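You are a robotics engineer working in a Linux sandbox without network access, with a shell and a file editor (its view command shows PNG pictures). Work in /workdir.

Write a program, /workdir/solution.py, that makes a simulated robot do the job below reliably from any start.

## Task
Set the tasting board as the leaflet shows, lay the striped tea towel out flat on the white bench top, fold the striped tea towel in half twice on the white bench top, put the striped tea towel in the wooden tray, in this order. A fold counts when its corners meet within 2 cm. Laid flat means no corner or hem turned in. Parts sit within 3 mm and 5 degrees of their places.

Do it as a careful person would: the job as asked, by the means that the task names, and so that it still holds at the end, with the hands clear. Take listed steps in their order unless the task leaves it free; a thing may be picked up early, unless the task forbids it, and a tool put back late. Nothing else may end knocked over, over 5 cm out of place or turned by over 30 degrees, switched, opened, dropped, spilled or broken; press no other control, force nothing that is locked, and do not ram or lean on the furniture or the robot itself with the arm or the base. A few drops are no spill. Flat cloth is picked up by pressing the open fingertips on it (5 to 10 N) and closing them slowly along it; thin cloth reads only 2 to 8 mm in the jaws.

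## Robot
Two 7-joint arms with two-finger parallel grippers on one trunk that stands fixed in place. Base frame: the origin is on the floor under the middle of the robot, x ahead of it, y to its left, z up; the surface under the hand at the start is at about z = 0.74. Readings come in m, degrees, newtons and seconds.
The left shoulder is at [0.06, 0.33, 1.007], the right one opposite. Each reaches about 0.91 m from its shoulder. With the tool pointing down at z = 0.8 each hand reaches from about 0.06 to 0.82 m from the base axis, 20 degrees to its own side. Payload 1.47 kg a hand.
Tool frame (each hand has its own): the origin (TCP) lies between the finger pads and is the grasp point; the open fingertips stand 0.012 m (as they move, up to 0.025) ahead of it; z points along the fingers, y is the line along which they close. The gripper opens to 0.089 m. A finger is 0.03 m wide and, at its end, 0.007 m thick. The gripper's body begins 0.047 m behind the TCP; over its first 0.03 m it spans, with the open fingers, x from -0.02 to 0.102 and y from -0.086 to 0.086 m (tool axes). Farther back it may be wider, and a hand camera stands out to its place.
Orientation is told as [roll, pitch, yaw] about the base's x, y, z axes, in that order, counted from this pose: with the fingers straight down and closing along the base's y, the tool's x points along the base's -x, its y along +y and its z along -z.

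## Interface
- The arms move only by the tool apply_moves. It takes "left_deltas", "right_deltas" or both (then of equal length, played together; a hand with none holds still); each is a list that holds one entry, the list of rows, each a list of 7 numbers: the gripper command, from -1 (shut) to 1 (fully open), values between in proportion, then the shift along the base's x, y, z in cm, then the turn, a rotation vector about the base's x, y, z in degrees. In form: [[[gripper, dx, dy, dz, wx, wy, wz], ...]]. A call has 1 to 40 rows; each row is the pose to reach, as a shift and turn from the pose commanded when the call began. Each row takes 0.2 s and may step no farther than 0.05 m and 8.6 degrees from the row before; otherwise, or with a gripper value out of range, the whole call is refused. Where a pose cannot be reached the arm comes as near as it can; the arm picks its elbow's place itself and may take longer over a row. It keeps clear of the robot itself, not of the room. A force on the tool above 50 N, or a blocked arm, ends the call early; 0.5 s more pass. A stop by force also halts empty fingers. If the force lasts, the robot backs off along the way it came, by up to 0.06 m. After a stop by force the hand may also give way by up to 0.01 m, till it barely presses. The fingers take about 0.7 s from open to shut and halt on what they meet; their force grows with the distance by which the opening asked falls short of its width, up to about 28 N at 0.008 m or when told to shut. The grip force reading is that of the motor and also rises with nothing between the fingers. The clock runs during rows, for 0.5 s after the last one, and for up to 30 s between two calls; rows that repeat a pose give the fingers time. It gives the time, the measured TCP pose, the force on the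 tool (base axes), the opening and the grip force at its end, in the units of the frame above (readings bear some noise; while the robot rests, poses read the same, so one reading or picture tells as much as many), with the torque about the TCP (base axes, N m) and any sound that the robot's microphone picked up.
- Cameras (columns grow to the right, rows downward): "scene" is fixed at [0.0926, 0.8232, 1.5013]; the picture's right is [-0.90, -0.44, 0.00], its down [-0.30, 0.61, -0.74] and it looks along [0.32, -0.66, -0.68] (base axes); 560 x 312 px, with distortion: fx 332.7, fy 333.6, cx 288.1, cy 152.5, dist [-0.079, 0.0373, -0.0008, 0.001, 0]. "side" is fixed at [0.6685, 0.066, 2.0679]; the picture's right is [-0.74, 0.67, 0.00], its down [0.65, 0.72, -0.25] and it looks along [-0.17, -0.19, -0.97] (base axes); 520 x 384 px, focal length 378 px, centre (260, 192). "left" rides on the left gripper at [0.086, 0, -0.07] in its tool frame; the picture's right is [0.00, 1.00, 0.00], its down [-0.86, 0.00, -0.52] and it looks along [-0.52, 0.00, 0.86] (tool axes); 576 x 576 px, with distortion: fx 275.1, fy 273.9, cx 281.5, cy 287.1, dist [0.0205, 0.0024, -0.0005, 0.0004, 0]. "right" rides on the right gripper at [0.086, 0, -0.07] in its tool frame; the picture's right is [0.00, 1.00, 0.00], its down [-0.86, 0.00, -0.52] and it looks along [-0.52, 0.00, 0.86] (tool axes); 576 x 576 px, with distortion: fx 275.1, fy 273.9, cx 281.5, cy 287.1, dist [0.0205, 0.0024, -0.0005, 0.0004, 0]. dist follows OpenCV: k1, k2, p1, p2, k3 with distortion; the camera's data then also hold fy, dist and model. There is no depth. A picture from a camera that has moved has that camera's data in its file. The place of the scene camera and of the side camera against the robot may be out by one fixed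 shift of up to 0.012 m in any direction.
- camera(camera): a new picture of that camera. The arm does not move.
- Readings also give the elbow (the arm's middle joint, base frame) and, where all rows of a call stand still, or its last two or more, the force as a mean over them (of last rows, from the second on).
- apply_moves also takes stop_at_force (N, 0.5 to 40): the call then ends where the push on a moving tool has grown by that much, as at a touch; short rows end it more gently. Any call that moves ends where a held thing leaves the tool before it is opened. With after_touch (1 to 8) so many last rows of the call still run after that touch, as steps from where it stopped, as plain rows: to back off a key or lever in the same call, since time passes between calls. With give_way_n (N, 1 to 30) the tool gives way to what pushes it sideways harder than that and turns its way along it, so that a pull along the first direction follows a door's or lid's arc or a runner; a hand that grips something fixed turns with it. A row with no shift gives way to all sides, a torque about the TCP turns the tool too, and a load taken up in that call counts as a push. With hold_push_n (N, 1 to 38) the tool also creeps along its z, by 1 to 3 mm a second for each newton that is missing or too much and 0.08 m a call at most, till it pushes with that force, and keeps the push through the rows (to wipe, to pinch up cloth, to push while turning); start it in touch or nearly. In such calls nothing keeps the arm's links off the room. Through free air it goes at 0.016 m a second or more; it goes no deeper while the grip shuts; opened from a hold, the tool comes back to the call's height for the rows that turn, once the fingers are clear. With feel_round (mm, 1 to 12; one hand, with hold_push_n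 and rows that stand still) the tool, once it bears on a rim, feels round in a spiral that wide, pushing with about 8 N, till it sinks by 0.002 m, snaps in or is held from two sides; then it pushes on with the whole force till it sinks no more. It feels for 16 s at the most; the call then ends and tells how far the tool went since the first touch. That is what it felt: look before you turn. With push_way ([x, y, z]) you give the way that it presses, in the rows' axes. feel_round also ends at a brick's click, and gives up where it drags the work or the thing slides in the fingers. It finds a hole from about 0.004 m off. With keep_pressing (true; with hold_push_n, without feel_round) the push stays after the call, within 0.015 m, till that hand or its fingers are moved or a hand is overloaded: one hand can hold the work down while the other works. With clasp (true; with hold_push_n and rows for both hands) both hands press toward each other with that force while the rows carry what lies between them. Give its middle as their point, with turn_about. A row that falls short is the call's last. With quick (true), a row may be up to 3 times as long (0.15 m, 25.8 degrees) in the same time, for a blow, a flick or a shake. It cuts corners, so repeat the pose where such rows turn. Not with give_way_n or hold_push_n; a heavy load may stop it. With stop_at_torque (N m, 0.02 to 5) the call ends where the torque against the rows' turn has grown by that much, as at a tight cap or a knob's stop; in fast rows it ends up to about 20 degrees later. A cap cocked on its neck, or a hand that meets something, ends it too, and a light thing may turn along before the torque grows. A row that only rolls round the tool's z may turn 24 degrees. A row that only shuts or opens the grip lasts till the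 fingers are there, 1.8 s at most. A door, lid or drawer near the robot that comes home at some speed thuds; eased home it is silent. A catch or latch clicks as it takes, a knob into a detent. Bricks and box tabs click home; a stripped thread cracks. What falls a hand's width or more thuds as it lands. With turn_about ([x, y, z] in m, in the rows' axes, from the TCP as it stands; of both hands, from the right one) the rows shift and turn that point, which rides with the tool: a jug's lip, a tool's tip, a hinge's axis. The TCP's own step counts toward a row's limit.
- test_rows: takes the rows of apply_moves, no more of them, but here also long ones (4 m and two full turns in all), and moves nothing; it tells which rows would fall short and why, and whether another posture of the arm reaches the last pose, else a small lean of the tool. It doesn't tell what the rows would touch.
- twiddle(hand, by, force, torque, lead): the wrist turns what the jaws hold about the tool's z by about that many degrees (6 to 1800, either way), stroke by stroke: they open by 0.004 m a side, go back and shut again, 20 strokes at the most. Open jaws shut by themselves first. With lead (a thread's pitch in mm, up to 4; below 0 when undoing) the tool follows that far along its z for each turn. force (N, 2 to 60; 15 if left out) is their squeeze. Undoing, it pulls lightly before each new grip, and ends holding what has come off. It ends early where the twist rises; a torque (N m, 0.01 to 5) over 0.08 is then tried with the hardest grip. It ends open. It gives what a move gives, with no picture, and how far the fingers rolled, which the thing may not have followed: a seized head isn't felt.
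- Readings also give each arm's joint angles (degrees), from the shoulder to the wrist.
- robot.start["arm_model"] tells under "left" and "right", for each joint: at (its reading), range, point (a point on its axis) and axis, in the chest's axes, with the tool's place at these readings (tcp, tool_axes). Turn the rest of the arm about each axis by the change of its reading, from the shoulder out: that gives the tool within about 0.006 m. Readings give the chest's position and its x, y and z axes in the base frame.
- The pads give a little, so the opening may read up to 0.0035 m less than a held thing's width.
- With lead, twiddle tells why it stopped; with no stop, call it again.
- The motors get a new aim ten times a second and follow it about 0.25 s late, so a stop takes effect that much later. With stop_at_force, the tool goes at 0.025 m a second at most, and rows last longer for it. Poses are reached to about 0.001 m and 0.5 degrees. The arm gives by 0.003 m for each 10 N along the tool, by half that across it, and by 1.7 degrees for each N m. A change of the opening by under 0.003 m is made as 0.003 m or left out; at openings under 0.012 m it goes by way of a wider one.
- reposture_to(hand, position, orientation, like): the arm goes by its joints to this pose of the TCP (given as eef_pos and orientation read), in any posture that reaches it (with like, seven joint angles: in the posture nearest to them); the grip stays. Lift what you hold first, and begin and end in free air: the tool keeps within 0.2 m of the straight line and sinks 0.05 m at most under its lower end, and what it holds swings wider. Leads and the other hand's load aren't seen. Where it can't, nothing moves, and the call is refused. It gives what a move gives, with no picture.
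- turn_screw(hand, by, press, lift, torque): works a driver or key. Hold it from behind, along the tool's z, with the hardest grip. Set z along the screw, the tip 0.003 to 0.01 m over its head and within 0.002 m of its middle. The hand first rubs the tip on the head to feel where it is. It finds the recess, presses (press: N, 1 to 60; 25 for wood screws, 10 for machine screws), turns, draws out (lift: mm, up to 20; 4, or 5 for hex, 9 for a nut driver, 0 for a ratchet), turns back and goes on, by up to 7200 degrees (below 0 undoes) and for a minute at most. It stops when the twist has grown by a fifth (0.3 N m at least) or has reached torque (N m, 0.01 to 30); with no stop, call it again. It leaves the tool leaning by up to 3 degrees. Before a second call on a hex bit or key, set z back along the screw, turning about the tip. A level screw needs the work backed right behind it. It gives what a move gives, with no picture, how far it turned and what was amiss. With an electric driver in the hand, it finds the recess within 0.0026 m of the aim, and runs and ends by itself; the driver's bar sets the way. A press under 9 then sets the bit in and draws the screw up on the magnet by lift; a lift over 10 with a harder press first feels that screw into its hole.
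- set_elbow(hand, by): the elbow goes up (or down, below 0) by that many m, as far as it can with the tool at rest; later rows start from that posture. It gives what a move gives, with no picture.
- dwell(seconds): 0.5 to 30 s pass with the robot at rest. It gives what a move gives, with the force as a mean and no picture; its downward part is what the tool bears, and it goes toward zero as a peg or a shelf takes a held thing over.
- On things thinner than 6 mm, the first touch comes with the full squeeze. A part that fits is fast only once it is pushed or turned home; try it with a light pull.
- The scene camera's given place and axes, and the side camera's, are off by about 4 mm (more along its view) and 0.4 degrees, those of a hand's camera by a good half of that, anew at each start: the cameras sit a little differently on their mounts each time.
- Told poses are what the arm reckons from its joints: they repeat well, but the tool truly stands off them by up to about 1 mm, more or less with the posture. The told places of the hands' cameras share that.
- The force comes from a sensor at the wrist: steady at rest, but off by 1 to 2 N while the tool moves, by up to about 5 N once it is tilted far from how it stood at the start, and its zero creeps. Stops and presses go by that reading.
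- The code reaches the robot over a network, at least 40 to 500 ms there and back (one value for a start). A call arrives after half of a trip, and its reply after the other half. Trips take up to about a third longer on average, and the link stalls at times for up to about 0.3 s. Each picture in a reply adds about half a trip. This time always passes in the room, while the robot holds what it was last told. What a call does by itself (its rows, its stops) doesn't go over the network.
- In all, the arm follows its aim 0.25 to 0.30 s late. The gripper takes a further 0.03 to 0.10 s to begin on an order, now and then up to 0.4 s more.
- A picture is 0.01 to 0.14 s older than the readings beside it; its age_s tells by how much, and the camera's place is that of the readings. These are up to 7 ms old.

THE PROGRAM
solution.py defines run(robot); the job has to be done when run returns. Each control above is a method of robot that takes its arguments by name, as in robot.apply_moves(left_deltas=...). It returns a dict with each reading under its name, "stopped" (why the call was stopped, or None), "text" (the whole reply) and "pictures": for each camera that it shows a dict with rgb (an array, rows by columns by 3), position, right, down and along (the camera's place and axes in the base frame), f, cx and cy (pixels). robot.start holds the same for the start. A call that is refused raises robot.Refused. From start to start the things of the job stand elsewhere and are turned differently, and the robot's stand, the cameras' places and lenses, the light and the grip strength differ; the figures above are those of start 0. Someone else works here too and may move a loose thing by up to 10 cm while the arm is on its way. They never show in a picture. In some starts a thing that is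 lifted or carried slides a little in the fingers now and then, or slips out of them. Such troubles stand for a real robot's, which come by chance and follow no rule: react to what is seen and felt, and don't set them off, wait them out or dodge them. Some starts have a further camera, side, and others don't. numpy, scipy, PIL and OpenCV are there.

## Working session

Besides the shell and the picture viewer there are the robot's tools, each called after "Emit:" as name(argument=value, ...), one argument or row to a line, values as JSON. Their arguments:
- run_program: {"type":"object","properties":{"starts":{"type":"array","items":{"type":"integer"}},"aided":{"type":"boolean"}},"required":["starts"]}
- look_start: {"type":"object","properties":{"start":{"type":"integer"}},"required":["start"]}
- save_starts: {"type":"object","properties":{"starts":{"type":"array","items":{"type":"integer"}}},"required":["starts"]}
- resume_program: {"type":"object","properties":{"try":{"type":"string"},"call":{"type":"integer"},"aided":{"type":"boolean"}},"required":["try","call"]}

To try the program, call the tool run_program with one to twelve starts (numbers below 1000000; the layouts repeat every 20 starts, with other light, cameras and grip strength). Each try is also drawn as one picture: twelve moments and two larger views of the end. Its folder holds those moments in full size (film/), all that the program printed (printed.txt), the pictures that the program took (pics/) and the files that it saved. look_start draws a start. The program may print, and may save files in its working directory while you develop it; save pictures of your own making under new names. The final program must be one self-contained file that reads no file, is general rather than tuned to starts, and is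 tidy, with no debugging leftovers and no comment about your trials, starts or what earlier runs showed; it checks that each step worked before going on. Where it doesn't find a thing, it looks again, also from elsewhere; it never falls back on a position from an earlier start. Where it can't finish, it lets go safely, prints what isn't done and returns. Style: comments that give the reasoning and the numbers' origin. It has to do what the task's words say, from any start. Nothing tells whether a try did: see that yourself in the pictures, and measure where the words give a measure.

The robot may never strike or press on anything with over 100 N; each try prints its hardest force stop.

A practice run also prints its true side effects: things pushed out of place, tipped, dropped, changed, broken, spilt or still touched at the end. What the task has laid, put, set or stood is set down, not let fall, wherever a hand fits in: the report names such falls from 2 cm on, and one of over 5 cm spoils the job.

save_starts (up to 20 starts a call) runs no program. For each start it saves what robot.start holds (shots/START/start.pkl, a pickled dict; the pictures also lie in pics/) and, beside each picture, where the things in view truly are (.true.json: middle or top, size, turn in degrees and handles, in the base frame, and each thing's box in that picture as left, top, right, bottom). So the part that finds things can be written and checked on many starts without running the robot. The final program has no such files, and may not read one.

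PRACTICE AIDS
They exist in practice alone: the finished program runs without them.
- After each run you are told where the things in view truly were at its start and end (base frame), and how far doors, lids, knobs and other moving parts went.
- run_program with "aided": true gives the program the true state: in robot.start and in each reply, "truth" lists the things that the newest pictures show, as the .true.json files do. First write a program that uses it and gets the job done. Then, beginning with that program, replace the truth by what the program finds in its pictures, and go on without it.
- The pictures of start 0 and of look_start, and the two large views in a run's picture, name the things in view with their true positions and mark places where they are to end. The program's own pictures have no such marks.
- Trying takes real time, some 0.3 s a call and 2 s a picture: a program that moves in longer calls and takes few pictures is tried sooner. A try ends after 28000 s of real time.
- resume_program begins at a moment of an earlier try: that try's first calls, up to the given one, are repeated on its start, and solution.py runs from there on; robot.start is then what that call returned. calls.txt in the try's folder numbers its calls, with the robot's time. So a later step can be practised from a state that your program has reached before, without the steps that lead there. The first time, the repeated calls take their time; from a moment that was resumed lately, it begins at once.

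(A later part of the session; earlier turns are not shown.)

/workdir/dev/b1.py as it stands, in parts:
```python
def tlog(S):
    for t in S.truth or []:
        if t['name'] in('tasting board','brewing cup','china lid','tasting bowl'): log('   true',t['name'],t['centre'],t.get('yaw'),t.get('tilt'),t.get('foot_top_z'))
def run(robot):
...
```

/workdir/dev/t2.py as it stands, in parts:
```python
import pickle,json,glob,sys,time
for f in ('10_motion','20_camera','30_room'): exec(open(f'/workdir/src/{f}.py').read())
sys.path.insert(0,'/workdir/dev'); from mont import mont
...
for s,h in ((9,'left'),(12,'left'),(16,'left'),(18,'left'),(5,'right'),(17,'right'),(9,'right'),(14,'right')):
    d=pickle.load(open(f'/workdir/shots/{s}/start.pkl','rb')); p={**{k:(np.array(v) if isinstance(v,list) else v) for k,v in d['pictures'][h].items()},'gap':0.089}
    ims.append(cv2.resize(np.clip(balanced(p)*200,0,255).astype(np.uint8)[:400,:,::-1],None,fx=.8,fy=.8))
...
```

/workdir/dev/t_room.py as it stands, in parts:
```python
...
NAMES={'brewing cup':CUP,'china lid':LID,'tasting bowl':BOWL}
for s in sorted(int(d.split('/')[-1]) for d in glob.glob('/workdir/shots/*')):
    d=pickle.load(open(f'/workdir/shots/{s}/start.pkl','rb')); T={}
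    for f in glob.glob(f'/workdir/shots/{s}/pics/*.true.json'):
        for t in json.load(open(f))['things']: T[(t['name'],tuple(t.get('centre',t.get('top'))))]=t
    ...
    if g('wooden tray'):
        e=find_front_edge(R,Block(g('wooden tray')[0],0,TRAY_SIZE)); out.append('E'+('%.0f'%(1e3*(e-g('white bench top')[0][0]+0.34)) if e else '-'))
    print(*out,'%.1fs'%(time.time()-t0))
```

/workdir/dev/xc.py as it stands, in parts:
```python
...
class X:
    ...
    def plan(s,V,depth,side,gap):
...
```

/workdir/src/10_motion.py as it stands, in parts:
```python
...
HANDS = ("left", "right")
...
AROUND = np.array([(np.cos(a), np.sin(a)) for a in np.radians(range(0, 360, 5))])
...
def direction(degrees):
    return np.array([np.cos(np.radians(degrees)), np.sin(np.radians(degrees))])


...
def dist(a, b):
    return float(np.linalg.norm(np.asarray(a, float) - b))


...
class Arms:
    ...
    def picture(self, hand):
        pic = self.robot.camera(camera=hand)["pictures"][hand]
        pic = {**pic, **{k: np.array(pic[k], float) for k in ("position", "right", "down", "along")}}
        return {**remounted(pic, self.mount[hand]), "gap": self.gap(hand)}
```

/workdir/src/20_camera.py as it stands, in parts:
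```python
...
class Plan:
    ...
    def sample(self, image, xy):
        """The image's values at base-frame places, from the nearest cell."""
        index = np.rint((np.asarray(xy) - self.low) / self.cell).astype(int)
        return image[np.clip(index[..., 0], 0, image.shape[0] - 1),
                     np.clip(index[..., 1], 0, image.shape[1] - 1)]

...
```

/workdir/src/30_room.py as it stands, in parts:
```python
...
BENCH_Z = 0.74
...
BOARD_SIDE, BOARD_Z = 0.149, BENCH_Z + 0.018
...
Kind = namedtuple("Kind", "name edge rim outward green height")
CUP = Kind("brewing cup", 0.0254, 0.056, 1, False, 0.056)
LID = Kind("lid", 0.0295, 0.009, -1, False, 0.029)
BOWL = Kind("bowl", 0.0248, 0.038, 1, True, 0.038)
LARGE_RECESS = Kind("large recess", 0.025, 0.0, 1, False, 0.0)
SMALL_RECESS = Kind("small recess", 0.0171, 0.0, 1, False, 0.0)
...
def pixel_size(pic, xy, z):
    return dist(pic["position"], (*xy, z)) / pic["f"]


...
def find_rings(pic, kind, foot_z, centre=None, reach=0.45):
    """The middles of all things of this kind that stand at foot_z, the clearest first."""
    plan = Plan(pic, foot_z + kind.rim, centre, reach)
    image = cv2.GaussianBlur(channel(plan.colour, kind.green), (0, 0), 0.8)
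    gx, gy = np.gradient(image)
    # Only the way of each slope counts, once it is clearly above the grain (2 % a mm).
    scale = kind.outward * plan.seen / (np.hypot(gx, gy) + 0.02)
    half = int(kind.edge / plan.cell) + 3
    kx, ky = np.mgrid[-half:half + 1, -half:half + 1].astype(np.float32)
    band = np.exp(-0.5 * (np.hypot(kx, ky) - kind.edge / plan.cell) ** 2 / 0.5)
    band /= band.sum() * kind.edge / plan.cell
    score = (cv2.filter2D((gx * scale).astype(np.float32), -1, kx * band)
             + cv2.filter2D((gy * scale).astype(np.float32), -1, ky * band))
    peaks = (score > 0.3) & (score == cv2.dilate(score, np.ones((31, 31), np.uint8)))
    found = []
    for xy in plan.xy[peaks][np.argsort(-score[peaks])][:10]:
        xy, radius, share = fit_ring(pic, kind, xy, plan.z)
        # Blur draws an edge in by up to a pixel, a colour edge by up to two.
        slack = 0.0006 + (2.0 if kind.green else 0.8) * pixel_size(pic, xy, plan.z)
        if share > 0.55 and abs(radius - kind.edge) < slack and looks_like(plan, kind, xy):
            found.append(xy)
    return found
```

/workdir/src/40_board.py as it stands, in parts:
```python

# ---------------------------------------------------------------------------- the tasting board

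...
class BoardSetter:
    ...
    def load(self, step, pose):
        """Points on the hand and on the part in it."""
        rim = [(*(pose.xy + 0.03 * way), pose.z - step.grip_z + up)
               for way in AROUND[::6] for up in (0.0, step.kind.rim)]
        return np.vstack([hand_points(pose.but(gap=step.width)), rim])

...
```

```bash
cd /workdir && cat > dev/t3.py <<'P'
import pickle,json,glob,sys,time
for f in ('10_motion','20_camera'): exec(open(f'/workdir/src/{f}.py').read())
s=open('/workdir/src/30_room.py').read()
s=s.replace("            found.append(xy)","            found.append(xy); ST.append((kind.name,xy,float(plan.sample(score,xy)),share,(radius-kind.edge)/pixel_size(pic,xy,plan.z),[np.median(plan.sample(plan.colour,xy+AROUND*(kind.edge+d)),0).mean() for d in (-0.004,0.003 if kind is LID else 0.0015)]))")
exec(s); R={}
for s in sorted(int(d.split('/')[-1]) for d in glob.glob('/workdir/shots/*')):
  d=pickle.load(open(f'/workdir/shots/{s}/start.pkl','rb')); T={}
  for f in glob.glob(f'/workdir/shots/{s}/pics/*.true.json'):
        for t in json.load(open(f))['things']: T[(t['name'],tuple(t.get('centre',t.get('top'))))]=t
  g=lambda n:[np.array(k[1][:2]) for k in T if k[0]==n]
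  for h in HANDS:
    L={**{k:(np.array(v) if isinstance(v,list) else v) for k,v in d['pictures'][h].items()},'gap':0.089}
    b=[t for k,t in T.items() if k[0]=='tasting board'][0]; c=np.array(b['centre'][:2]); rec=[c+0.05*direction(b['yaw']+45+90*k) for k in range(4)]
    for k,z,tr in ((CUP,BENCH_Z,g('brewing cup')),(LID,BENCH_Z,g('china lid')),(BOWL,BENCH_Z,g('tasting bowl')),(LARGE_RECESS,BOARD_Z,rec),(SMALL_RECESS,BOARD_Z,rec)):
        ST=[]; find_rings(L,k,z,*((c,0.1) if z>0.75 else ()))
        for n,xy,*v in ST: R.setdefault((n,min(dist(xy,q) for q in tr)<0.012),[]).append([*v[:3],*v[3],xy[0]-g('white bench top')[0][0]+0.34])
for k,v in sorted(R.items()):
    v=np.array(v); print(k,len(v),*[n+str(np.round(np.percentile(v[:,i],(0,10,50,90,100)),2)) for i,n in enumerate(('sc','sh','dr','in','out','x'))])
P
python3 dev/t3.py | sed 's/  */ /g'
```

```text
('bowl', False) 1 sc[0.28 0.28 0.28 0.28 0.28] sh[0.57 0.57 0.57 0.57 0.57] dr[-0.27 -0.27 -0.27 -0.27 -0.27] in[0.51 0.51 0.51 0.51 0.51] out[0.33 0.33 0.33 0.33 0.33] x[0.46 0.46 0.46 0.46 0.46]
('bowl', True) 69 sc[0.28 0.37 0.66 0.74 0.82] sh[0.56 0.76 0.97 1. 1. ] dr[-1.36 -1.12 -0.52 -0. 0.37] in[0.39 0.5 0.57 0.63 0.67] out[0.6 0.73 0.79 0.82 0.92] x[0.03 0.06 0.13 0.32 0.39]
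('brewing cup', False) 17 sc[0.35 0.39 0.46 0.52 0.6 ] sh[0.56 0.56 0.6 0.73 0.83] dr[-1.02 -1. -0.47 0.01 0.42] in[0.33 0.44 0.66 0.88 0.92] out[0.59 0.62 0.9 1.06 1.16] x[0.05 0.17 0.56 0.63 0.67]
('brewing cup', True) 22 sc[0.23 0.5 0.75 0.86 0.89] sh[0.6 0.79 0.97 1. 1. ] dr[-1.03 -0.9 -0.42 -0.02 0.91] in[0.36 0.49 0.56 0.62 0.65] out[0.94 0.99 1.12 1.25 1.31] x[0.09 0.13 0.19 0.32 0.35]
('large recess', False) 22 sc[0.27 0.3 0.36 0.44 0.46] sh[0.56 0.56 0.58 0.62 0.67] dr[-0.98 -0.87 -0.45 0.45 1.05] in[0.27 0.28 0.3 0.33 0.35] out[0.29 0.3 0.32 0.35 0.36] x[0.22 0.22 0.28 0.36 0.37]
('large recess', True) 36 sc[0.28 0.76 0.83 0.86 0.88] sh[0.58 0.89 1. 1. 1. ] dr[-0.52 -0.34 -0.07 0.1 0.24] in[0.15 0.17 0.19 0.23 0.34] out[0.26 0.28 0.3 0.35 0.4 ] x[0.19 0.23 0.28 0.35 0.36]
('lid', False) 3 sc[0.25 0.27 0.32 0.44 0.47] sh[0.56 0.56 0.57 0.64 0.65] dr[-0.6 -0.45 0.17 0.6 0.71] in[0.84 0.89 1.1 1.15 1.17] out[0.41 0.46 0.65 0.76 0.78] x[0.15 0.22 0.52 0.62 0.64]
('lid', True) 18 sc[0.35 0.51 0.81 0.85 0.86] sh[0.56 0.84 1. 1. 1. ] dr[-0.48 -0.25 -0.06 0.1 0.41] in[0.82 0.9 1.04 1.13 1.15] out[0.52 0.62 0.69 0.78 0.9 ] x[0.06 0.08 0.17 0.31 0.35]
('small recess', False) 67 sc[0.22 0.29 0.36 0.45 0.52] sh[0.56 0.56 0.6 0.67 0.78] dr[-1.1 -0.56 0.16 0.69 0.96] in[0.26 0.28 0.31 0.34 0.37] out[0.27 0.29 0.33 0.35 0.38] x[0.16 0.23 0.31 0.37 0.39]
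('small recess', True) 100 sc[0.31 0.79 0.84 0.87 0.89] sh[0.69 0.93 1. 1. 1. ] dr[-0.56 -0.4 -0.17 -0.02 0.08] in[0.15 0.16 0.19 0.22 0.27] out[0.26 0.28 0.31 0.35 0.41] x[0.17 0.24 0.29 0.35 0.37]
```

```bash
cd /workdir && ls && cat mk.sh && wc -l src/* dev/* && cat src/10_motion.py
```

```text
__pycache__
dev
mk.sh
pics
runs
shots
solution.py
src
start0
v
#!/bin/bash
cd /workdir; cat src/[1-8]*.py dev/dbg.py "$@" > solution.py; python3 -m py_compile solution.py
   250 src/10_motion.py
   128 src/20_camera.py
   174 src/30_room.py
    98 src/35_bench.py
   214 src/40_board.py
    74 src/50_towel_see.py
    11 dev/b1.py
    87 dev/base0.py
    30 dev/dbg.py
    11 dev/draw.py
    37 dev/kin.py
    11 dev/lay.py
    14 dev/ld.py
    12 dev/lg.sh
    19 dev/mont.py
    14 dev/ov.py
    13 dev/pin.py
    15 dev/t2.py
    18 dev/t3.py
    26 dev/t_room.py
    11 dev/t_tips.py
    22 dev/t_turn.py
    16 dev/vw.py
    12 dev/x1.py
     7 dev/x2.py
   115 dev/x3.py
   129 dev/x4.py
    44 dev/x5.py
    42 dev/x6.py
    27 dev/x7.py
    35 dev/x8.py
    68 dev/x_common.py
   114 dev/xc.py
  1898 total
from collections import namedtuple

import numpy as np
import cv2
from scipy.optimize import least_squares
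from scipy.spatial.transform import Rotation

HANDS = ("left", "right")
SHOULDER = {"left": np.array([0.06, 0.33]), "right": np.array([0.06, -0.33])}
TOOL_DOWN = np.diag([-1.0, 1.0, -1.0])   # tool axes (columns) at orientation 0, 0, 0
FULL_GAP = 0.089
NEAREST, FARTHEST = 0.14, 0.618          # stretch() with the elbow well inside its limits
AROUND = np.array([(np.cos(a), np.sin(a)) for a in np.radians(range(0, 360, 5))])


class Failed(Exception):
    """A step that could not be done, even after its retries."""


def unit(v):
    v = np.asarray(v, float)
    return v / max(np.linalg.norm(v), 1e-9)


def heading(v):
    return np.degrees(np.arctan2(v[1], v[0]))


def direction(degrees):
    return np.array([np.cos(np.radians(degrees)), np.sin(np.radians(degrees))])


def left_of(v):
    return np.array([-v[1], v[0]])


def wrap(degrees):
    return (degrees + 180.0) % 360.0 - 180.0


def dist(a, b):
    return float(np.linalg.norm(np.asarray(a, float) - b))


class Pose:
    """A hand's place, yaw, lean and opening.

    The yaw is not wrapped, so that it also says which way round the wrist turns. The lean is
    a level vector: the way in which the fingertips swing out of the vertical, in degrees.
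    """

    def __init__(self, xy, z, yaw, lean=(0.0, 0.0), gap=FULL_GAP):
        self.xy = np.array(xy[:2], float)
        self.z, self.yaw, self.gap = float(z), float(yaw), float(gap)
        self.lean = np.array(lean, float)

    def but(self, **changes):
        fields = dict(xy=self.xy, z=self.z, yaw=self.yaw, lean=self.lean, gap=self.gap)
        return Pose(**{**fields, **changes})

    def toward(self, other, t):
        return Pose(*(a + t * (b - a) for a, b in zip(self._fields(), other._fields())))

    def _fields(self):
        return self.xy, self.z, self.yaw, self.lean, self.gap

    @property
    def pos(self):
        return np.array([*self.xy, self.z])

    @property
    def rot(self):
        tilt = Rotation.from_rotvec([self.lean[1], -self.lean[0], 0.0], degrees=True)
        return tilt * Rotation.from_euler("z", self.yaw, degrees=True)

    @property
    def axes(self):
        return self.rot.as_matrix() @ TOOL_DOWN


def mid_yaw(hand, xy):
    """The yaw at which the last joint is mid-range: the camera side faces away from the shoulder."""
    return 180.0 + heading(np.asarray(xy[:2]) - SHOULDER[hand])


def wind(hand, xy, yaw):
    """The same yaw, wound so that the last joint has it within its range."""
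    return mid_yaw(hand, xy) + wrap(yaw - mid_yaw(hand, xy))


def hand_balls(hand, pose):
    """Balls (x, y, z, radius) that cover a hand, its wrist and the near part of its forearm."""
    jaw = pose.gap / 2
    # In tool axes, from the gripper's data and from side views of one hand by the other.
    balls = [(0.093, 0, -0.085, 0.022), (0.06, 0, -0.11, 0.014),      # camera and stalk
             (-0.04, 0, -0.105, 0.026),                               # box on the back
             (0, 0, -0.18, 0.045), (0, 0, -0.25, 0.055)]              # wrist
    for side in (1, -1):
        balls += [(0, side * (jaw + 0.005), 0.003, 0.018), (0, side * (jaw + 0.012), -0.035, 0.02),
                  (0, side * (jaw + 0.027), -0.07, 0.018),            # finger and knuckle
                  (0, side * 0.028, -0.076, 0.03), (0, side * 0.018, -0.13, 0.04)]   # body
    balls = np.array(balls)
    balls[:, :3] = pose.pos + balls[:, :3] @ pose.axes.T
    # The forearm comes from the shoulder's side and passes the wrist on its right.
    back = np.append(unit(SHOULDER[hand] - balls[4, :2]), 0.0)
    right, up = np.append(left_of(back), 0.0), np.array([0.0, 0.0, 1.0])
    arm = [balls[4, :3] + b * back + r * right + u * up
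           for b, r, u in ((0.076, 0, 0), (0.076, 0.05, 0), (0.16, 0.04, 0.04), (0.24, 0, 0.07))]
    return np.vstack([balls, np.column_stack([arm, np.full(len(arm), 0.052)])])


def room_between(left, right):
    """The narrowest gap between the two hands at these poses."""
    a, b = hand_balls("left", left), hand_balls("right", right)
    return (np.linalg.norm(a[:, None, :3] - b[:, :3], axis=2) - a[:, None, 3] - b[:, 3]).min()


def stretch(hand, pose):
    """How far the wrist's bend is from the shoulder; 0.645 m at most for a straight arm."""
    wrist = pose.pos - 0.247 * pose.axes[:, 2]
    return np.linalg.norm(wrist - np.append(SHOULDER[hand], 1.007)) - 0.076


def hand_points(pose):
    """Points on those parts of a hand that come nearest to things on the bench."""
    jaw, tip = pose.gap / 2, fingertip(pose.gap)
    finger = ((0.0, tip), (0.007, tip), (0.012, 0.0), (0.02, -0.02), (0.03, -0.035), (0.042, -0.047))
    points = [(x, side * (jaw + out), z) for out, z in finger
              for x in (-0.015, 0.0, 0.015) for side in (1, -1)]
    points += [(x, y, -0.06) for x in (-0.03, 0.03, 0.06, 0.085, 0.11) for y in (-0.025, 0.0, 0.025)]
    points += [(x, y, z) for x, y in 0.065 * AROUND[::6] for z in (-0.085, -0.2)]
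    return pose.pos + np.array(points) @ pose.axes.T


def fingertip(gap):
    """How far the fingertips stand ahead of the TCP: 12 mm when open, 25 mm when near shut."""
    return np.interp(gap, (0.03, 0.05, 0.07, FULL_GAP), (0.025, 0.024, 0.02, 0.012))


def in_reach(hand, pose, way=None):
    """The pose, leaned as little as will bring its wrist within the arm's range."""
    outward = unit(pose.xy - SHOULDER[hand])
    way = outward if way is None else np.asarray(way, float)
    if stretch(hand, pose) < NEAREST:
        way = -outward
    for degrees in range(0, 71, 2):
        leaned = pose.but(lean=pose.lean + degrees * way)
        if NEAREST <= stretch(hand, leaned) <= FARTHEST:
            break
    return leaned


class Arms:
    """Absolute moves on top of the robot's relative rows."""

    def __init__(self, robot):
        self.robot = robot
        self.reply = robot.start
        self.mount = {h: np.zeros(6) for h in HANDS}
        self.pose = {h: self.measured(h) for h in HANDS}

    def measured(self, hand):
        pos = self.reply[hand + "_eef_pos"]
        rot = Rotation.from_euler("xyz", self.reply[hand + "_orientation"], degrees=True)
        fingers = rot.apply([0.0, 0.0, -1.0])
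        lean = unit(fingers[:2]) * np.degrees(np.arccos(np.clip(-fingers[2], -1, 1)))
        yaw = (Pose(pos, 0, 0, lean).rot.inv() * rot).as_euler("xyz", degrees=True)[2]
        # The last joint's reading tells the winding; the two arms count it in mirrored senses.
        joint = self.reply[hand + "_joint angles"][6] * (1 if hand == "left" else -1)
        near = mid_yaw(hand, pos) + joint
        return Pose(pos, pos[2], near + wrap(yaw - near), lean, self.gap(hand))

    def gap(self, hand):
        return self.reply[hand + "_finger_gap"]

    def force(self, hand):
        return np.array(self.reply.get(hand + "_mean force") or self.reply[hand + "_force"])

    def _rows(self, paths):
        args = {}
        for hand, path in paths.items():
            start, rows, last = self.pose[hand], [], np.zeros(3)
            for pose in path:
                turn = (pose.rot * start.rot.inv()).as_rotvec(degrees=True)
                other = turn - 360.0 * unit(turn)   # the same turn, told the long way round
                last = turn if dist(turn, last) <= dist(other, last) else other
                grip = np.clip(2 * pose.gap / FULL_GAP - 1, -1, 1)
                rows.append([float(v) for v in (grip, *(100 * (pose.pos - start.pos)), *last)])
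            args[hand + "_deltas"] = [rows]
        return args

    def play(self, paths, **options):
        """Plays one pose a row for each hand. True if every hand got to its last pose."""
        count = len(next(iter(paths.values())))
        for first in range(0, count, 40):
            part = {h: p[first:first + 40] for h, p in paths.items()}
            self.reply = self.robot.apply_moves(**self._rows(part), **options)
            arrived = self.reply["stopped"] is None
            for hand, path in part.items():
                want, got = path[-1], self.measured(hand)
                # The hand trails its aim by up to 3 mm as a call ends; more means that the
                # robot has dropped the aim, and its rows then count from where the hand is.
                off = (dist(want.pos, got.pos) > 0.005
                       or (want.rot * got.rot.inv()).magnitude() > np.radians(3))
                if off or self.reply["stopped"] or "hold_push_n" in options:
                    want = got.but(gap=want.gap)
                self.pose[hand] = want
                arrived = arrived and not off
            if not arrived:
                return False
        return True

    def trace(self, ways, step=0.04, turn=8.0, rest=0):
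        """Rows through each hand's waypoints, the hands in step, easing in and out."""
        ways = {h: [self.pose[h]] + (w if isinstance(w, list) else [w]) for h, w in ways.items()}
        legs = len(next(iter(ways.values()))) - 1
        cost = [max(max(dist(w[i].pos, w[i + 1].pos) / step,
                        (abs(w[i].yaw - w[i + 1].yaw) + dist(w[i].lean, w[i + 1].lean)) / turn,
                        1e-3) for w in ways.values()) for i in range(legs)]
        marks = np.concatenate([[0.0], np.cumsum(cost)])
        count = int(np.ceil(marks[-1])) + (1 if marks[-1] > 0.5 else 0)
        speed = np.ones(count)
        speed[[0, -1]] = 0.5
        stations = np.interp(np.cumsum(speed) / speed.sum() * marks[-1], marks, range(legs + 1))
        paths = {}
        for hand, w in ways.items():
            legs_at = np.minimum(stations.astype(int), legs - 1)
            path = [w[i].toward(w[i + 1], s - i).but(gap=w[i + 1].gap)
                    for i, s in zip(legs_at, stations)]
            paths[hand] = path + [path[-1]] * rest
        return paths

    def move(self, ways, step=0.045, turn=8.0, rest=0, **options):
        """Follows the waypoints, unless that would bring the two hands together."""
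        paths = self.trace(ways, step, turn, rest)
        count = len(next(iter(paths.values())))
        poses = {h: paths.get(h, [self.pose[h]] * count) for h in HANDS}
        room = min(map(room_between, poses["left"], poses["right"]))
        if room < min(-0.005, room_between(self.pose["left"], self.pose["right"]) - 0.002):
            raise Failed("the hands would meet")
        return self.play(paths, **options)

    def grip(self, gaps):
        """Moves the fingers alone; such a row lasts till they are there."""
        self.play({h: [self.pose[h].but(gap=gap)] * 2 for h, gap in gaps.items()})

    def picture(self, hand):
        pic = self.robot.camera(camera=hand)["pictures"][hand]
        pic = {**pic, **{k: np.array(pic[k], float) for k in ("position", "right", "down", "along")}}
        return {**remounted(pic, self.mount[hand]), "gap": self.gap(hand)}
```

```bash
cd /workdir && cat src/20_camera.py src/30_room.py
```

```text
# ---------------------------------------------------------------------------- pictures

def project(pic, points):
    """Pixels of base-frame points (OpenCV's lens model); NaN behind the camera."""
    d = np.asarray(points, float) - pic["position"]
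    depth = d @ pic["along"]
    depth = np.where(depth > 1e-3, depth, np.nan)
    x, y = (d @ pic["right"]) / depth, (d @ pic["down"]) / depth
    if pic.get("dist") is not None:
        k1, k2, p1, p2, k3 = pic["dist"]
        r2 = x * x + y * y
        gain = 1 + r2 * (k1 + r2 * (k2 + r2 * k3))
        x, y = (x * gain + 2 * p1 * x * y + p2 * (r2 + 2 * x * x),
                y * gain + p1 * (r2 + 2 * y * y) + 2 * p2 * x * y)
    return np.stack([pic["cx"] + pic["f"] * x, pic["cy"] + pic.get("fy", pic["f"]) * y], -1)


def camera_axes(pic):
    return np.column_stack([pic["right"], pic["down"], pic["along"]])


def remounted(pic, mount):
    """The picture with its camera shifted (m) and turned (rad) by mount, in its own axes."""
    right, down, along = (camera_axes(pic) @ Rotation.from_rotvec(mount[3:]).as_matrix()).T
    return {**pic, "position": pic["position"] + camera_axes(pic) @ mount[:3],
            "right": right, "down": down, "along": along}


def fit_mount(views, z):
    """How the camera sits on its mount, from the same spots at height z in several views.

    Each view is a picture and where it puts the spots; the right mount makes the views agree.
    """
    def disagreement(mount):
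        places = []
        for pic, spots in views:
            true = remounted(pic, mount)
            rays = np.column_stack([spots, np.full(len(spots), z)]) - pic["position"]
            rays = rays @ camera_axes(pic) @ camera_axes(true).T
            places.append(true["position"][:2] + rays[:, :2] * (z - true["position"][2]) / rays[:, 2:])
        # Spots are good to 0.4 mm; the mount is said to be off by 2.5 mm and 0.25 degrees.
        return np.concatenate([(places - np.mean(places, 0)).ravel() / 0.0004,
                               mount[:3] / 0.0025, mount[3:] / np.radians(0.25)])

    return least_squares(disagreement, np.zeros(6), x_scale=0.002, loss="soft_l1").x


def unobstructed(pic, uv):
    """Pixels of a hand camera that its fingers, what they hold and the gripper leave free."""
    u, v = uv[..., 0], uv[..., 1]
    if pic["gap"] > 0.08:
        free = (v < 330) | ((u > 192) & (u < 374) & (v < 495))
    else:
        free = v < 296
    return free & (u > 1) & (u < 574) & (v > 1)


class Plan:
    """A hand camera's picture redrawn as seen from straight above, true to scale at height z.

    Rows run along x and columns along y. The colours are divided by the bench top's, which
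    takes out the light and the colour cast.
    """

    def __init__(self, pic, z, centre=None, reach=0.45, cell=0.001):
        if centre is None:
            centre = pic["position"][:2] + 0.12 * unit(pic["along"][:2])
        self.pic, self.z, self.cell = pic, z, cell
        self.low = np.asarray(centre, float) - reach
        xs, ys = (np.arange(a, a + 2 * r, cell) for a, r in zip(self.low, np.broadcast_to(reach, 2)))
        self.xy = np.stack(np.meshgrid(xs, ys, indexing="ij"), -1)
        uv = project(pic, np.dstack([self.xy, np.full(self.xy.shape[:2], z)]))
        uv = np.nan_to_num(uv, nan=-9.0).astype(np.float32)
        self.seen = unobstructed(pic, uv)
        self.colour = cv2.remap(balanced(pic), uv[..., 0], uv[..., 1], cv2.INTER_LINEAR,
                                borderMode=cv2.BORDER_REPLICATE)

    def sample(self, image, xy):
        """The image's values at base-frame places, from the nearest cell."""
        index = np.rint((np.asarray(xy) - self.low) / self.cell).astype(int)
        return image[np.clip(index[..., 0], 0, image.shape[0] - 1),
                     np.clip(index[..., 1], 0, image.shape[1] - 1)]

    def disc(self, diameter):
        size = 2 * int(diameter / self.cell / 2) + 1
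        return cv2.getStructuringElement(cv2.MORPH_ELLIPSE, (size, size))

    def closed(self, mask, diameter):
        return cv2.morphologyEx(mask.astype(np.uint8), cv2.MORPH_CLOSE, self.disc(diameter)) > 0

    def opened(self, mask, diameter):
        return cv2.morphologyEx(mask.astype(np.uint8), cv2.MORPH_OPEN, self.disc(diameter)) > 0

    def outlines(self, mask):
        """Each blob's outline in base-frame metres, the largest blob first."""
        found, _ = cv2.findContours(mask.astype(np.uint8), cv2.RETR_EXTERNAL, cv2.CHAIN_APPROX_NONE)
        found = sorted(found, key=cv2.contourArea, reverse=True)
        return [self.low + self.cell * c[:, 0, ::-1] for c in found]

    def filled(self, outline):
        mask = np.zeros(self.seen.shape, np.uint8)
        cells = np.rint((outline - self.low) / self.cell).astype(np.int32)[:, ::-1]
        return cv2.fillPoly(mask, [np.ascontiguousarray(cells)], 1) > 0

    def shows_all(self, outline):
        """Whether the picture shows some 5 mm all round this outline."""
        round_it = outline[:, None] + 0.005 * np.array([[1, 0], [-1, 0], [0, 1], [0, -1]])
        inside = (round_it > self.low).all() and (round_it < self.xy[-1, -1]).all()
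        return bool(inside and self.sample(self.seen, round_it).all())


def balanced(pic):
    """The picture divided by the bench top's colour: the commonest bright, nearly grey one."""
    if "balanced" not in pic:
        rgb = pic["rgb"].astype(np.float32) + 1.0
        pixels = rgb[:296:3, ::3].reshape(-1, 3)
        tint = pixels[:, 2] / pixels[:, 0]
        grey = pixels[(tint > 0.62) & (tint < 1.25)]
        grey = grey if len(grey) > 500 else pixels
        bright = grey[grey.sum(1) >= np.percentile(grey.sum(1), 55)]
        pic["balanced"] = rgb / np.median(bright, axis=0)
    return pic["balanced"]


def area_of(outline):
    return cv2.contourArea(outline.astype(np.float32))


# ---------------------------------------------------------------------------- the bench

BENCH_Z = 0.74
CLEAR_Z = 0.87                     # a TCP this high has its fingers above the lidded cup
CAMERA_OUT, CAMERA_UP = 0.086, 0.07
# Sizes as the hand cameras measure them.
BOARD_SIDE, BOARD_Z = 0.149, BENCH_Z + 0.018
TRAY_SIZE, TRAY_FLOOR_Z, TRAY_RIM_Z, TRAY_WALL = (0.225, 0.28), BENCH_Z + 0.005, BENCH_Z + 0.025, 0.008


class Block:
    """An upright obstacle: a rectangle, grown by a radius, up to a height."""

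    def __init__(self, xy, top, size=(0.0, 0.0), yaw=0.0, radius=0.0):
        self.xy, self.size = np.array(xy, float), np.array(size, float)
        self.top, self.yaw, self.radius = top, yaw, radius

    @classmethod
    def round_outline(cls, outline, top):
        """The smallest block round an outline; its yaw is that of its shorter side."""
        xy, size, yaw = cv2.minAreaRect((1000 * outline).astype(np.float32))
        yaw += 90.0 if size[0] > size[1] else 0.0
        return cls(np.array(xy) / 1000, top, np.sort(size) / 1000, (yaw + 90.0) % 180.0 - 90.0)

    @property
    def axes(self):
        return np.array([direction(self.yaw), direction(self.yaw + 90.0)])

    def beside(self, xy):
        """Level distance of places from the block; below zero inside it."""
        out = np.abs((np.asarray(xy)[..., :2] - self.xy) @ self.axes.T) - self.size / 2
        return (np.linalg.norm(np.maximum(out, 0), axis=-1) + np.minimum(out.max(-1), 0)
                - self.radius)

    def clearance(self, points):
        return np.maximum(self.beside(points), points[..., 2] - self.top).min()


def dark_wood(plan):
    red, _, blue = np.moveaxis(plan.colour, -1, 0)
    return plan.opened((red < 0.62) & (blue < 0.42) & (red > 1.15 * blue) & plan.seen, 0.004)


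def find_board(pic):
    plan = Plan(pic, BOARD_Z, cell=0.0015)
    for outline in plan.outlines(dark_wood(plan))[:4]:
        block = Block.round_outline(outline, BOARD_Z)
        # A slanting view adds up to 18 mm of the board's side to its top.
        if (np.abs(block.size - BOARD_SIDE - 0.006) < 0.014).all() and plan.shows_all(outline):
            return block
    return None


def find_tray(pic):
    """The tray, and whether all of it shows."""
    plan = Plan(pic, TRAY_RIM_Z, cell=0.0015)
    red, green, blue = np.moveaxis(plan.colour, -1, 0)
    wood = plan.opened((red > 1.6 * blue) & (green > 1.3 * blue) & (red > 0.3) & plan.seen, 0.005)
    for outline in plan.outlines(plan.closed(wood, 0.01))[:4]:
        block = Block.round_outline(cv2.convexHull(outline.astype(np.float32))[:, 0], TRAY_RIM_Z)
        if plan.shows_all(outline):
            if (np.abs(block.size - TRAY_SIZE) < 0.02).all():
                return block, True
        elif area_of(outline) > 0.015 and (block.size < np.add(TRAY_SIZE, 0.03)).all():
            return block, False
    return None, False


def find_front_edge(pic, tray):
    """The x of the bench's front edge: the sharpest long colour step ahead of the tray's front."""
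    near = tray.xy[0] - np.abs(tray.axes[:, 0]) @ tray.size / 2
    plan = Plan(pic, BENCH_Z, (near - 0.09, tray.xy[1] + 0.55), (0.09, 0.35), cell=0.002)
    step = np.abs(np.log(plan.colour[3:] / plan.colour[:-3])).sum(2)
    seen = plan.seen[3:] & plan.seen[:-3]
    steps = np.array([np.median(s[ok]) if ok.sum() > 100 else 0.0 for s, ok in zip(step, seen)])
    clear = np.flatnonzero(steps > max(0.12, 0.4 * steps.max()))
    return plan.xy[clear[-1], 0, 0] + 0.001 if len(clear) else None


def find_leaflet(pic, board):
    """The leaning card behind the board as three steps, told by its prints of the board."""
    plan = Plan(pic, BENCH_Z, board.xy + (0.28, 0.0), (0.17, 0.3), cell=0.002)
    prints = [o for o in plan.outlines(dark_wood(plan))
              if 0.001 < area_of(o) < 0.03 and board.beside(o).min() > 0.02]
    if not prints:
        return None
    # The card has a blank margin round its prints, is 0.42 wide, 0.265 high and 0.19 deep.
    front, right = np.vstack(prints).min(0) - (0.035, 0.04)
    return [Block((front + back + 0.15, right + 0.25), BENCH_Z + up, (0.3, 0.5))
            for back, up in ((0.0, 0.06), (0.04, 0.13), (0.09, 0.27))]


# ---------------------------------------------------------------------------- round things

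# edge: radius of the sharpest circle in a picture, at height rim over the thing's foot;
# outward: whether the picture gets brighter (or, if green, greener) outward across it.
Kind = namedtuple("Kind", "name edge rim outward green height")
CUP = Kind("brewing cup", 0.0254, 0.056, 1, False, 0.056)
LID = Kind("lid", 0.0295, 0.009, -1, False, 0.029)
BOWL = Kind("bowl", 0.0248, 0.038, 1, True, 0.038)
LARGE_RECESS = Kind("large recess", 0.025, 0.0, 1, False, 0.0)
SMALL_RECESS = Kind("small recess", 0.0171, 0.0, 1, False, 0.0)


def channel(colour, green):
    if green:
        return 3 * np.log(colour[..., 1] / np.sqrt(colour[..., 0] * colour[..., 2]))
    return np.log(colour.sum(-1))


def pixel_size(pic, xy, z):
    return dist(pic["position"], (*xy, z)) / pic["f"]


def fit_ring(pic, kind, xy, z):
    """Middle and radius of the kind's edge near xy, and the share of the circle that fits."""
    steps = np.arange(-0.004, 0.0041, 0.00025)
    radius, scatter = kind.edge, 0.0001 + 0.35 * pixel_size(pic, xy, z)
    for _ in range(3):
        places = xy + AROUND[:, None] * (radius + steps)[:, None]
        uv = project(pic, np.dstack([places, np.full(places.shape[:2], z)]))
        uv = np.nan_to_num(uv, nan=-9.0).astype(np.float32)
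        profiles = channel(cv2.remap(balanced(pic), uv[..., 0], uv[..., 1], cv2.INTER_LINEAR,
                                     borderMode=cv2.BORDER_REPLICATE), kind.green)
        slope = kind.outward * cv2.GaussianBlur(np.gradient(profiles, axis=1), (9, 3), 1.5)
        weight = np.maximum(slope - 0.6 * slope.max(1, keepdims=True), 0) + 1e-9
        out = weight @ steps / weight.sum(1)
        clear = slope.max(1) > 0.004
        if clear.sum() < 18:
            return xy, radius, 0.0
        design = np.column_stack([AROUND, np.ones(len(AROUND))])[clear]
        fit = least_squares(lambda p: (design @ p - out[clear]) / scatter, np.zeros(3),
                            x_scale=0.001, loss="cauchy")
        xy, radius = xy + fit.x[:2], radius + fit.x[2]
    return xy, radius, np.sum(np.abs(fit.fun) < 2.0) / len(AROUND)


def looks_like(plan, kind, xy):
    """Tells the kinds apart by their colours just inside and outside the edge."""
    inside, outside = (np.median(plan.sample(plan.colour, xy + AROUND * (kind.edge + d)), 0)
                       for d in (-0.004, 0.003 if kind is LID else 0.0015))
    if kind is BOWL:
        return channel(outside, True) > 0.15 and inside.mean() > 0.25
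    if kind is CUP:
        return channel(outside, True) < 0.1 and 0.2 < inside.mean() < 0.87 * outside.mean() > 0.5
    if kind is LID:
        return inside.mean() > max(0.8, 1.06 * outside.mean())
    return outside.mean() < 0.55 and outside[0] > 1.1 * outside[2]


def find_rings(pic, kind, foot_z, centre=None, reach=0.45):
    """The middles of all things of this kind that stand at foot_z, the clearest first."""
    plan = Plan(pic, foot_z + kind.rim, centre, reach)
    image = cv2.GaussianBlur(channel(plan.colour, kind.green), (0, 0), 0.8)
    gx, gy = np.gradient(image)
    # Only the way of each slope counts, once it is clearly above the grain (2 % a mm).
    scale = kind.outward * plan.seen / (np.hypot(gx, gy) + 0.02)
    half = int(kind.edge / plan.cell) + 3
    kx, ky = np.mgrid[-half:half + 1, -half:half + 1].astype(np.float32)
    band = np.exp(-0.5 * (np.hypot(kx, ky) - kind.edge / plan.cell) ** 2 / 0.5)
    band /= band.sum() * kind.edge / plan.cell
    score = (cv2.filter2D((gx * scale).astype(np.float32), -1, kx * band)
             + cv2.filter2D((gy * scale).astype(np.float32), -1, ky * band))
    peaks = (score > 0.3) & (score == cv2.dilate(score, np.ones((31, 31), np.uint8)))
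    found = []
    for xy in plan.xy[peaks][np.argsort(-score[peaks])][:10]:
        xy, radius, share = fit_ring(pic, kind, xy, plan.z)
        # Blur draws an edge in by up to a pixel, a colour edge by up to two.
        slack = 0.0006 + (2.0 if kind.green else 0.8) * pixel_size(pic, xy, plan.z)
        if share > 0.55 and abs(radius - kind.edge) < slack and looks_like(plan, kind, xy):
            found.append(xy)
    return found
```

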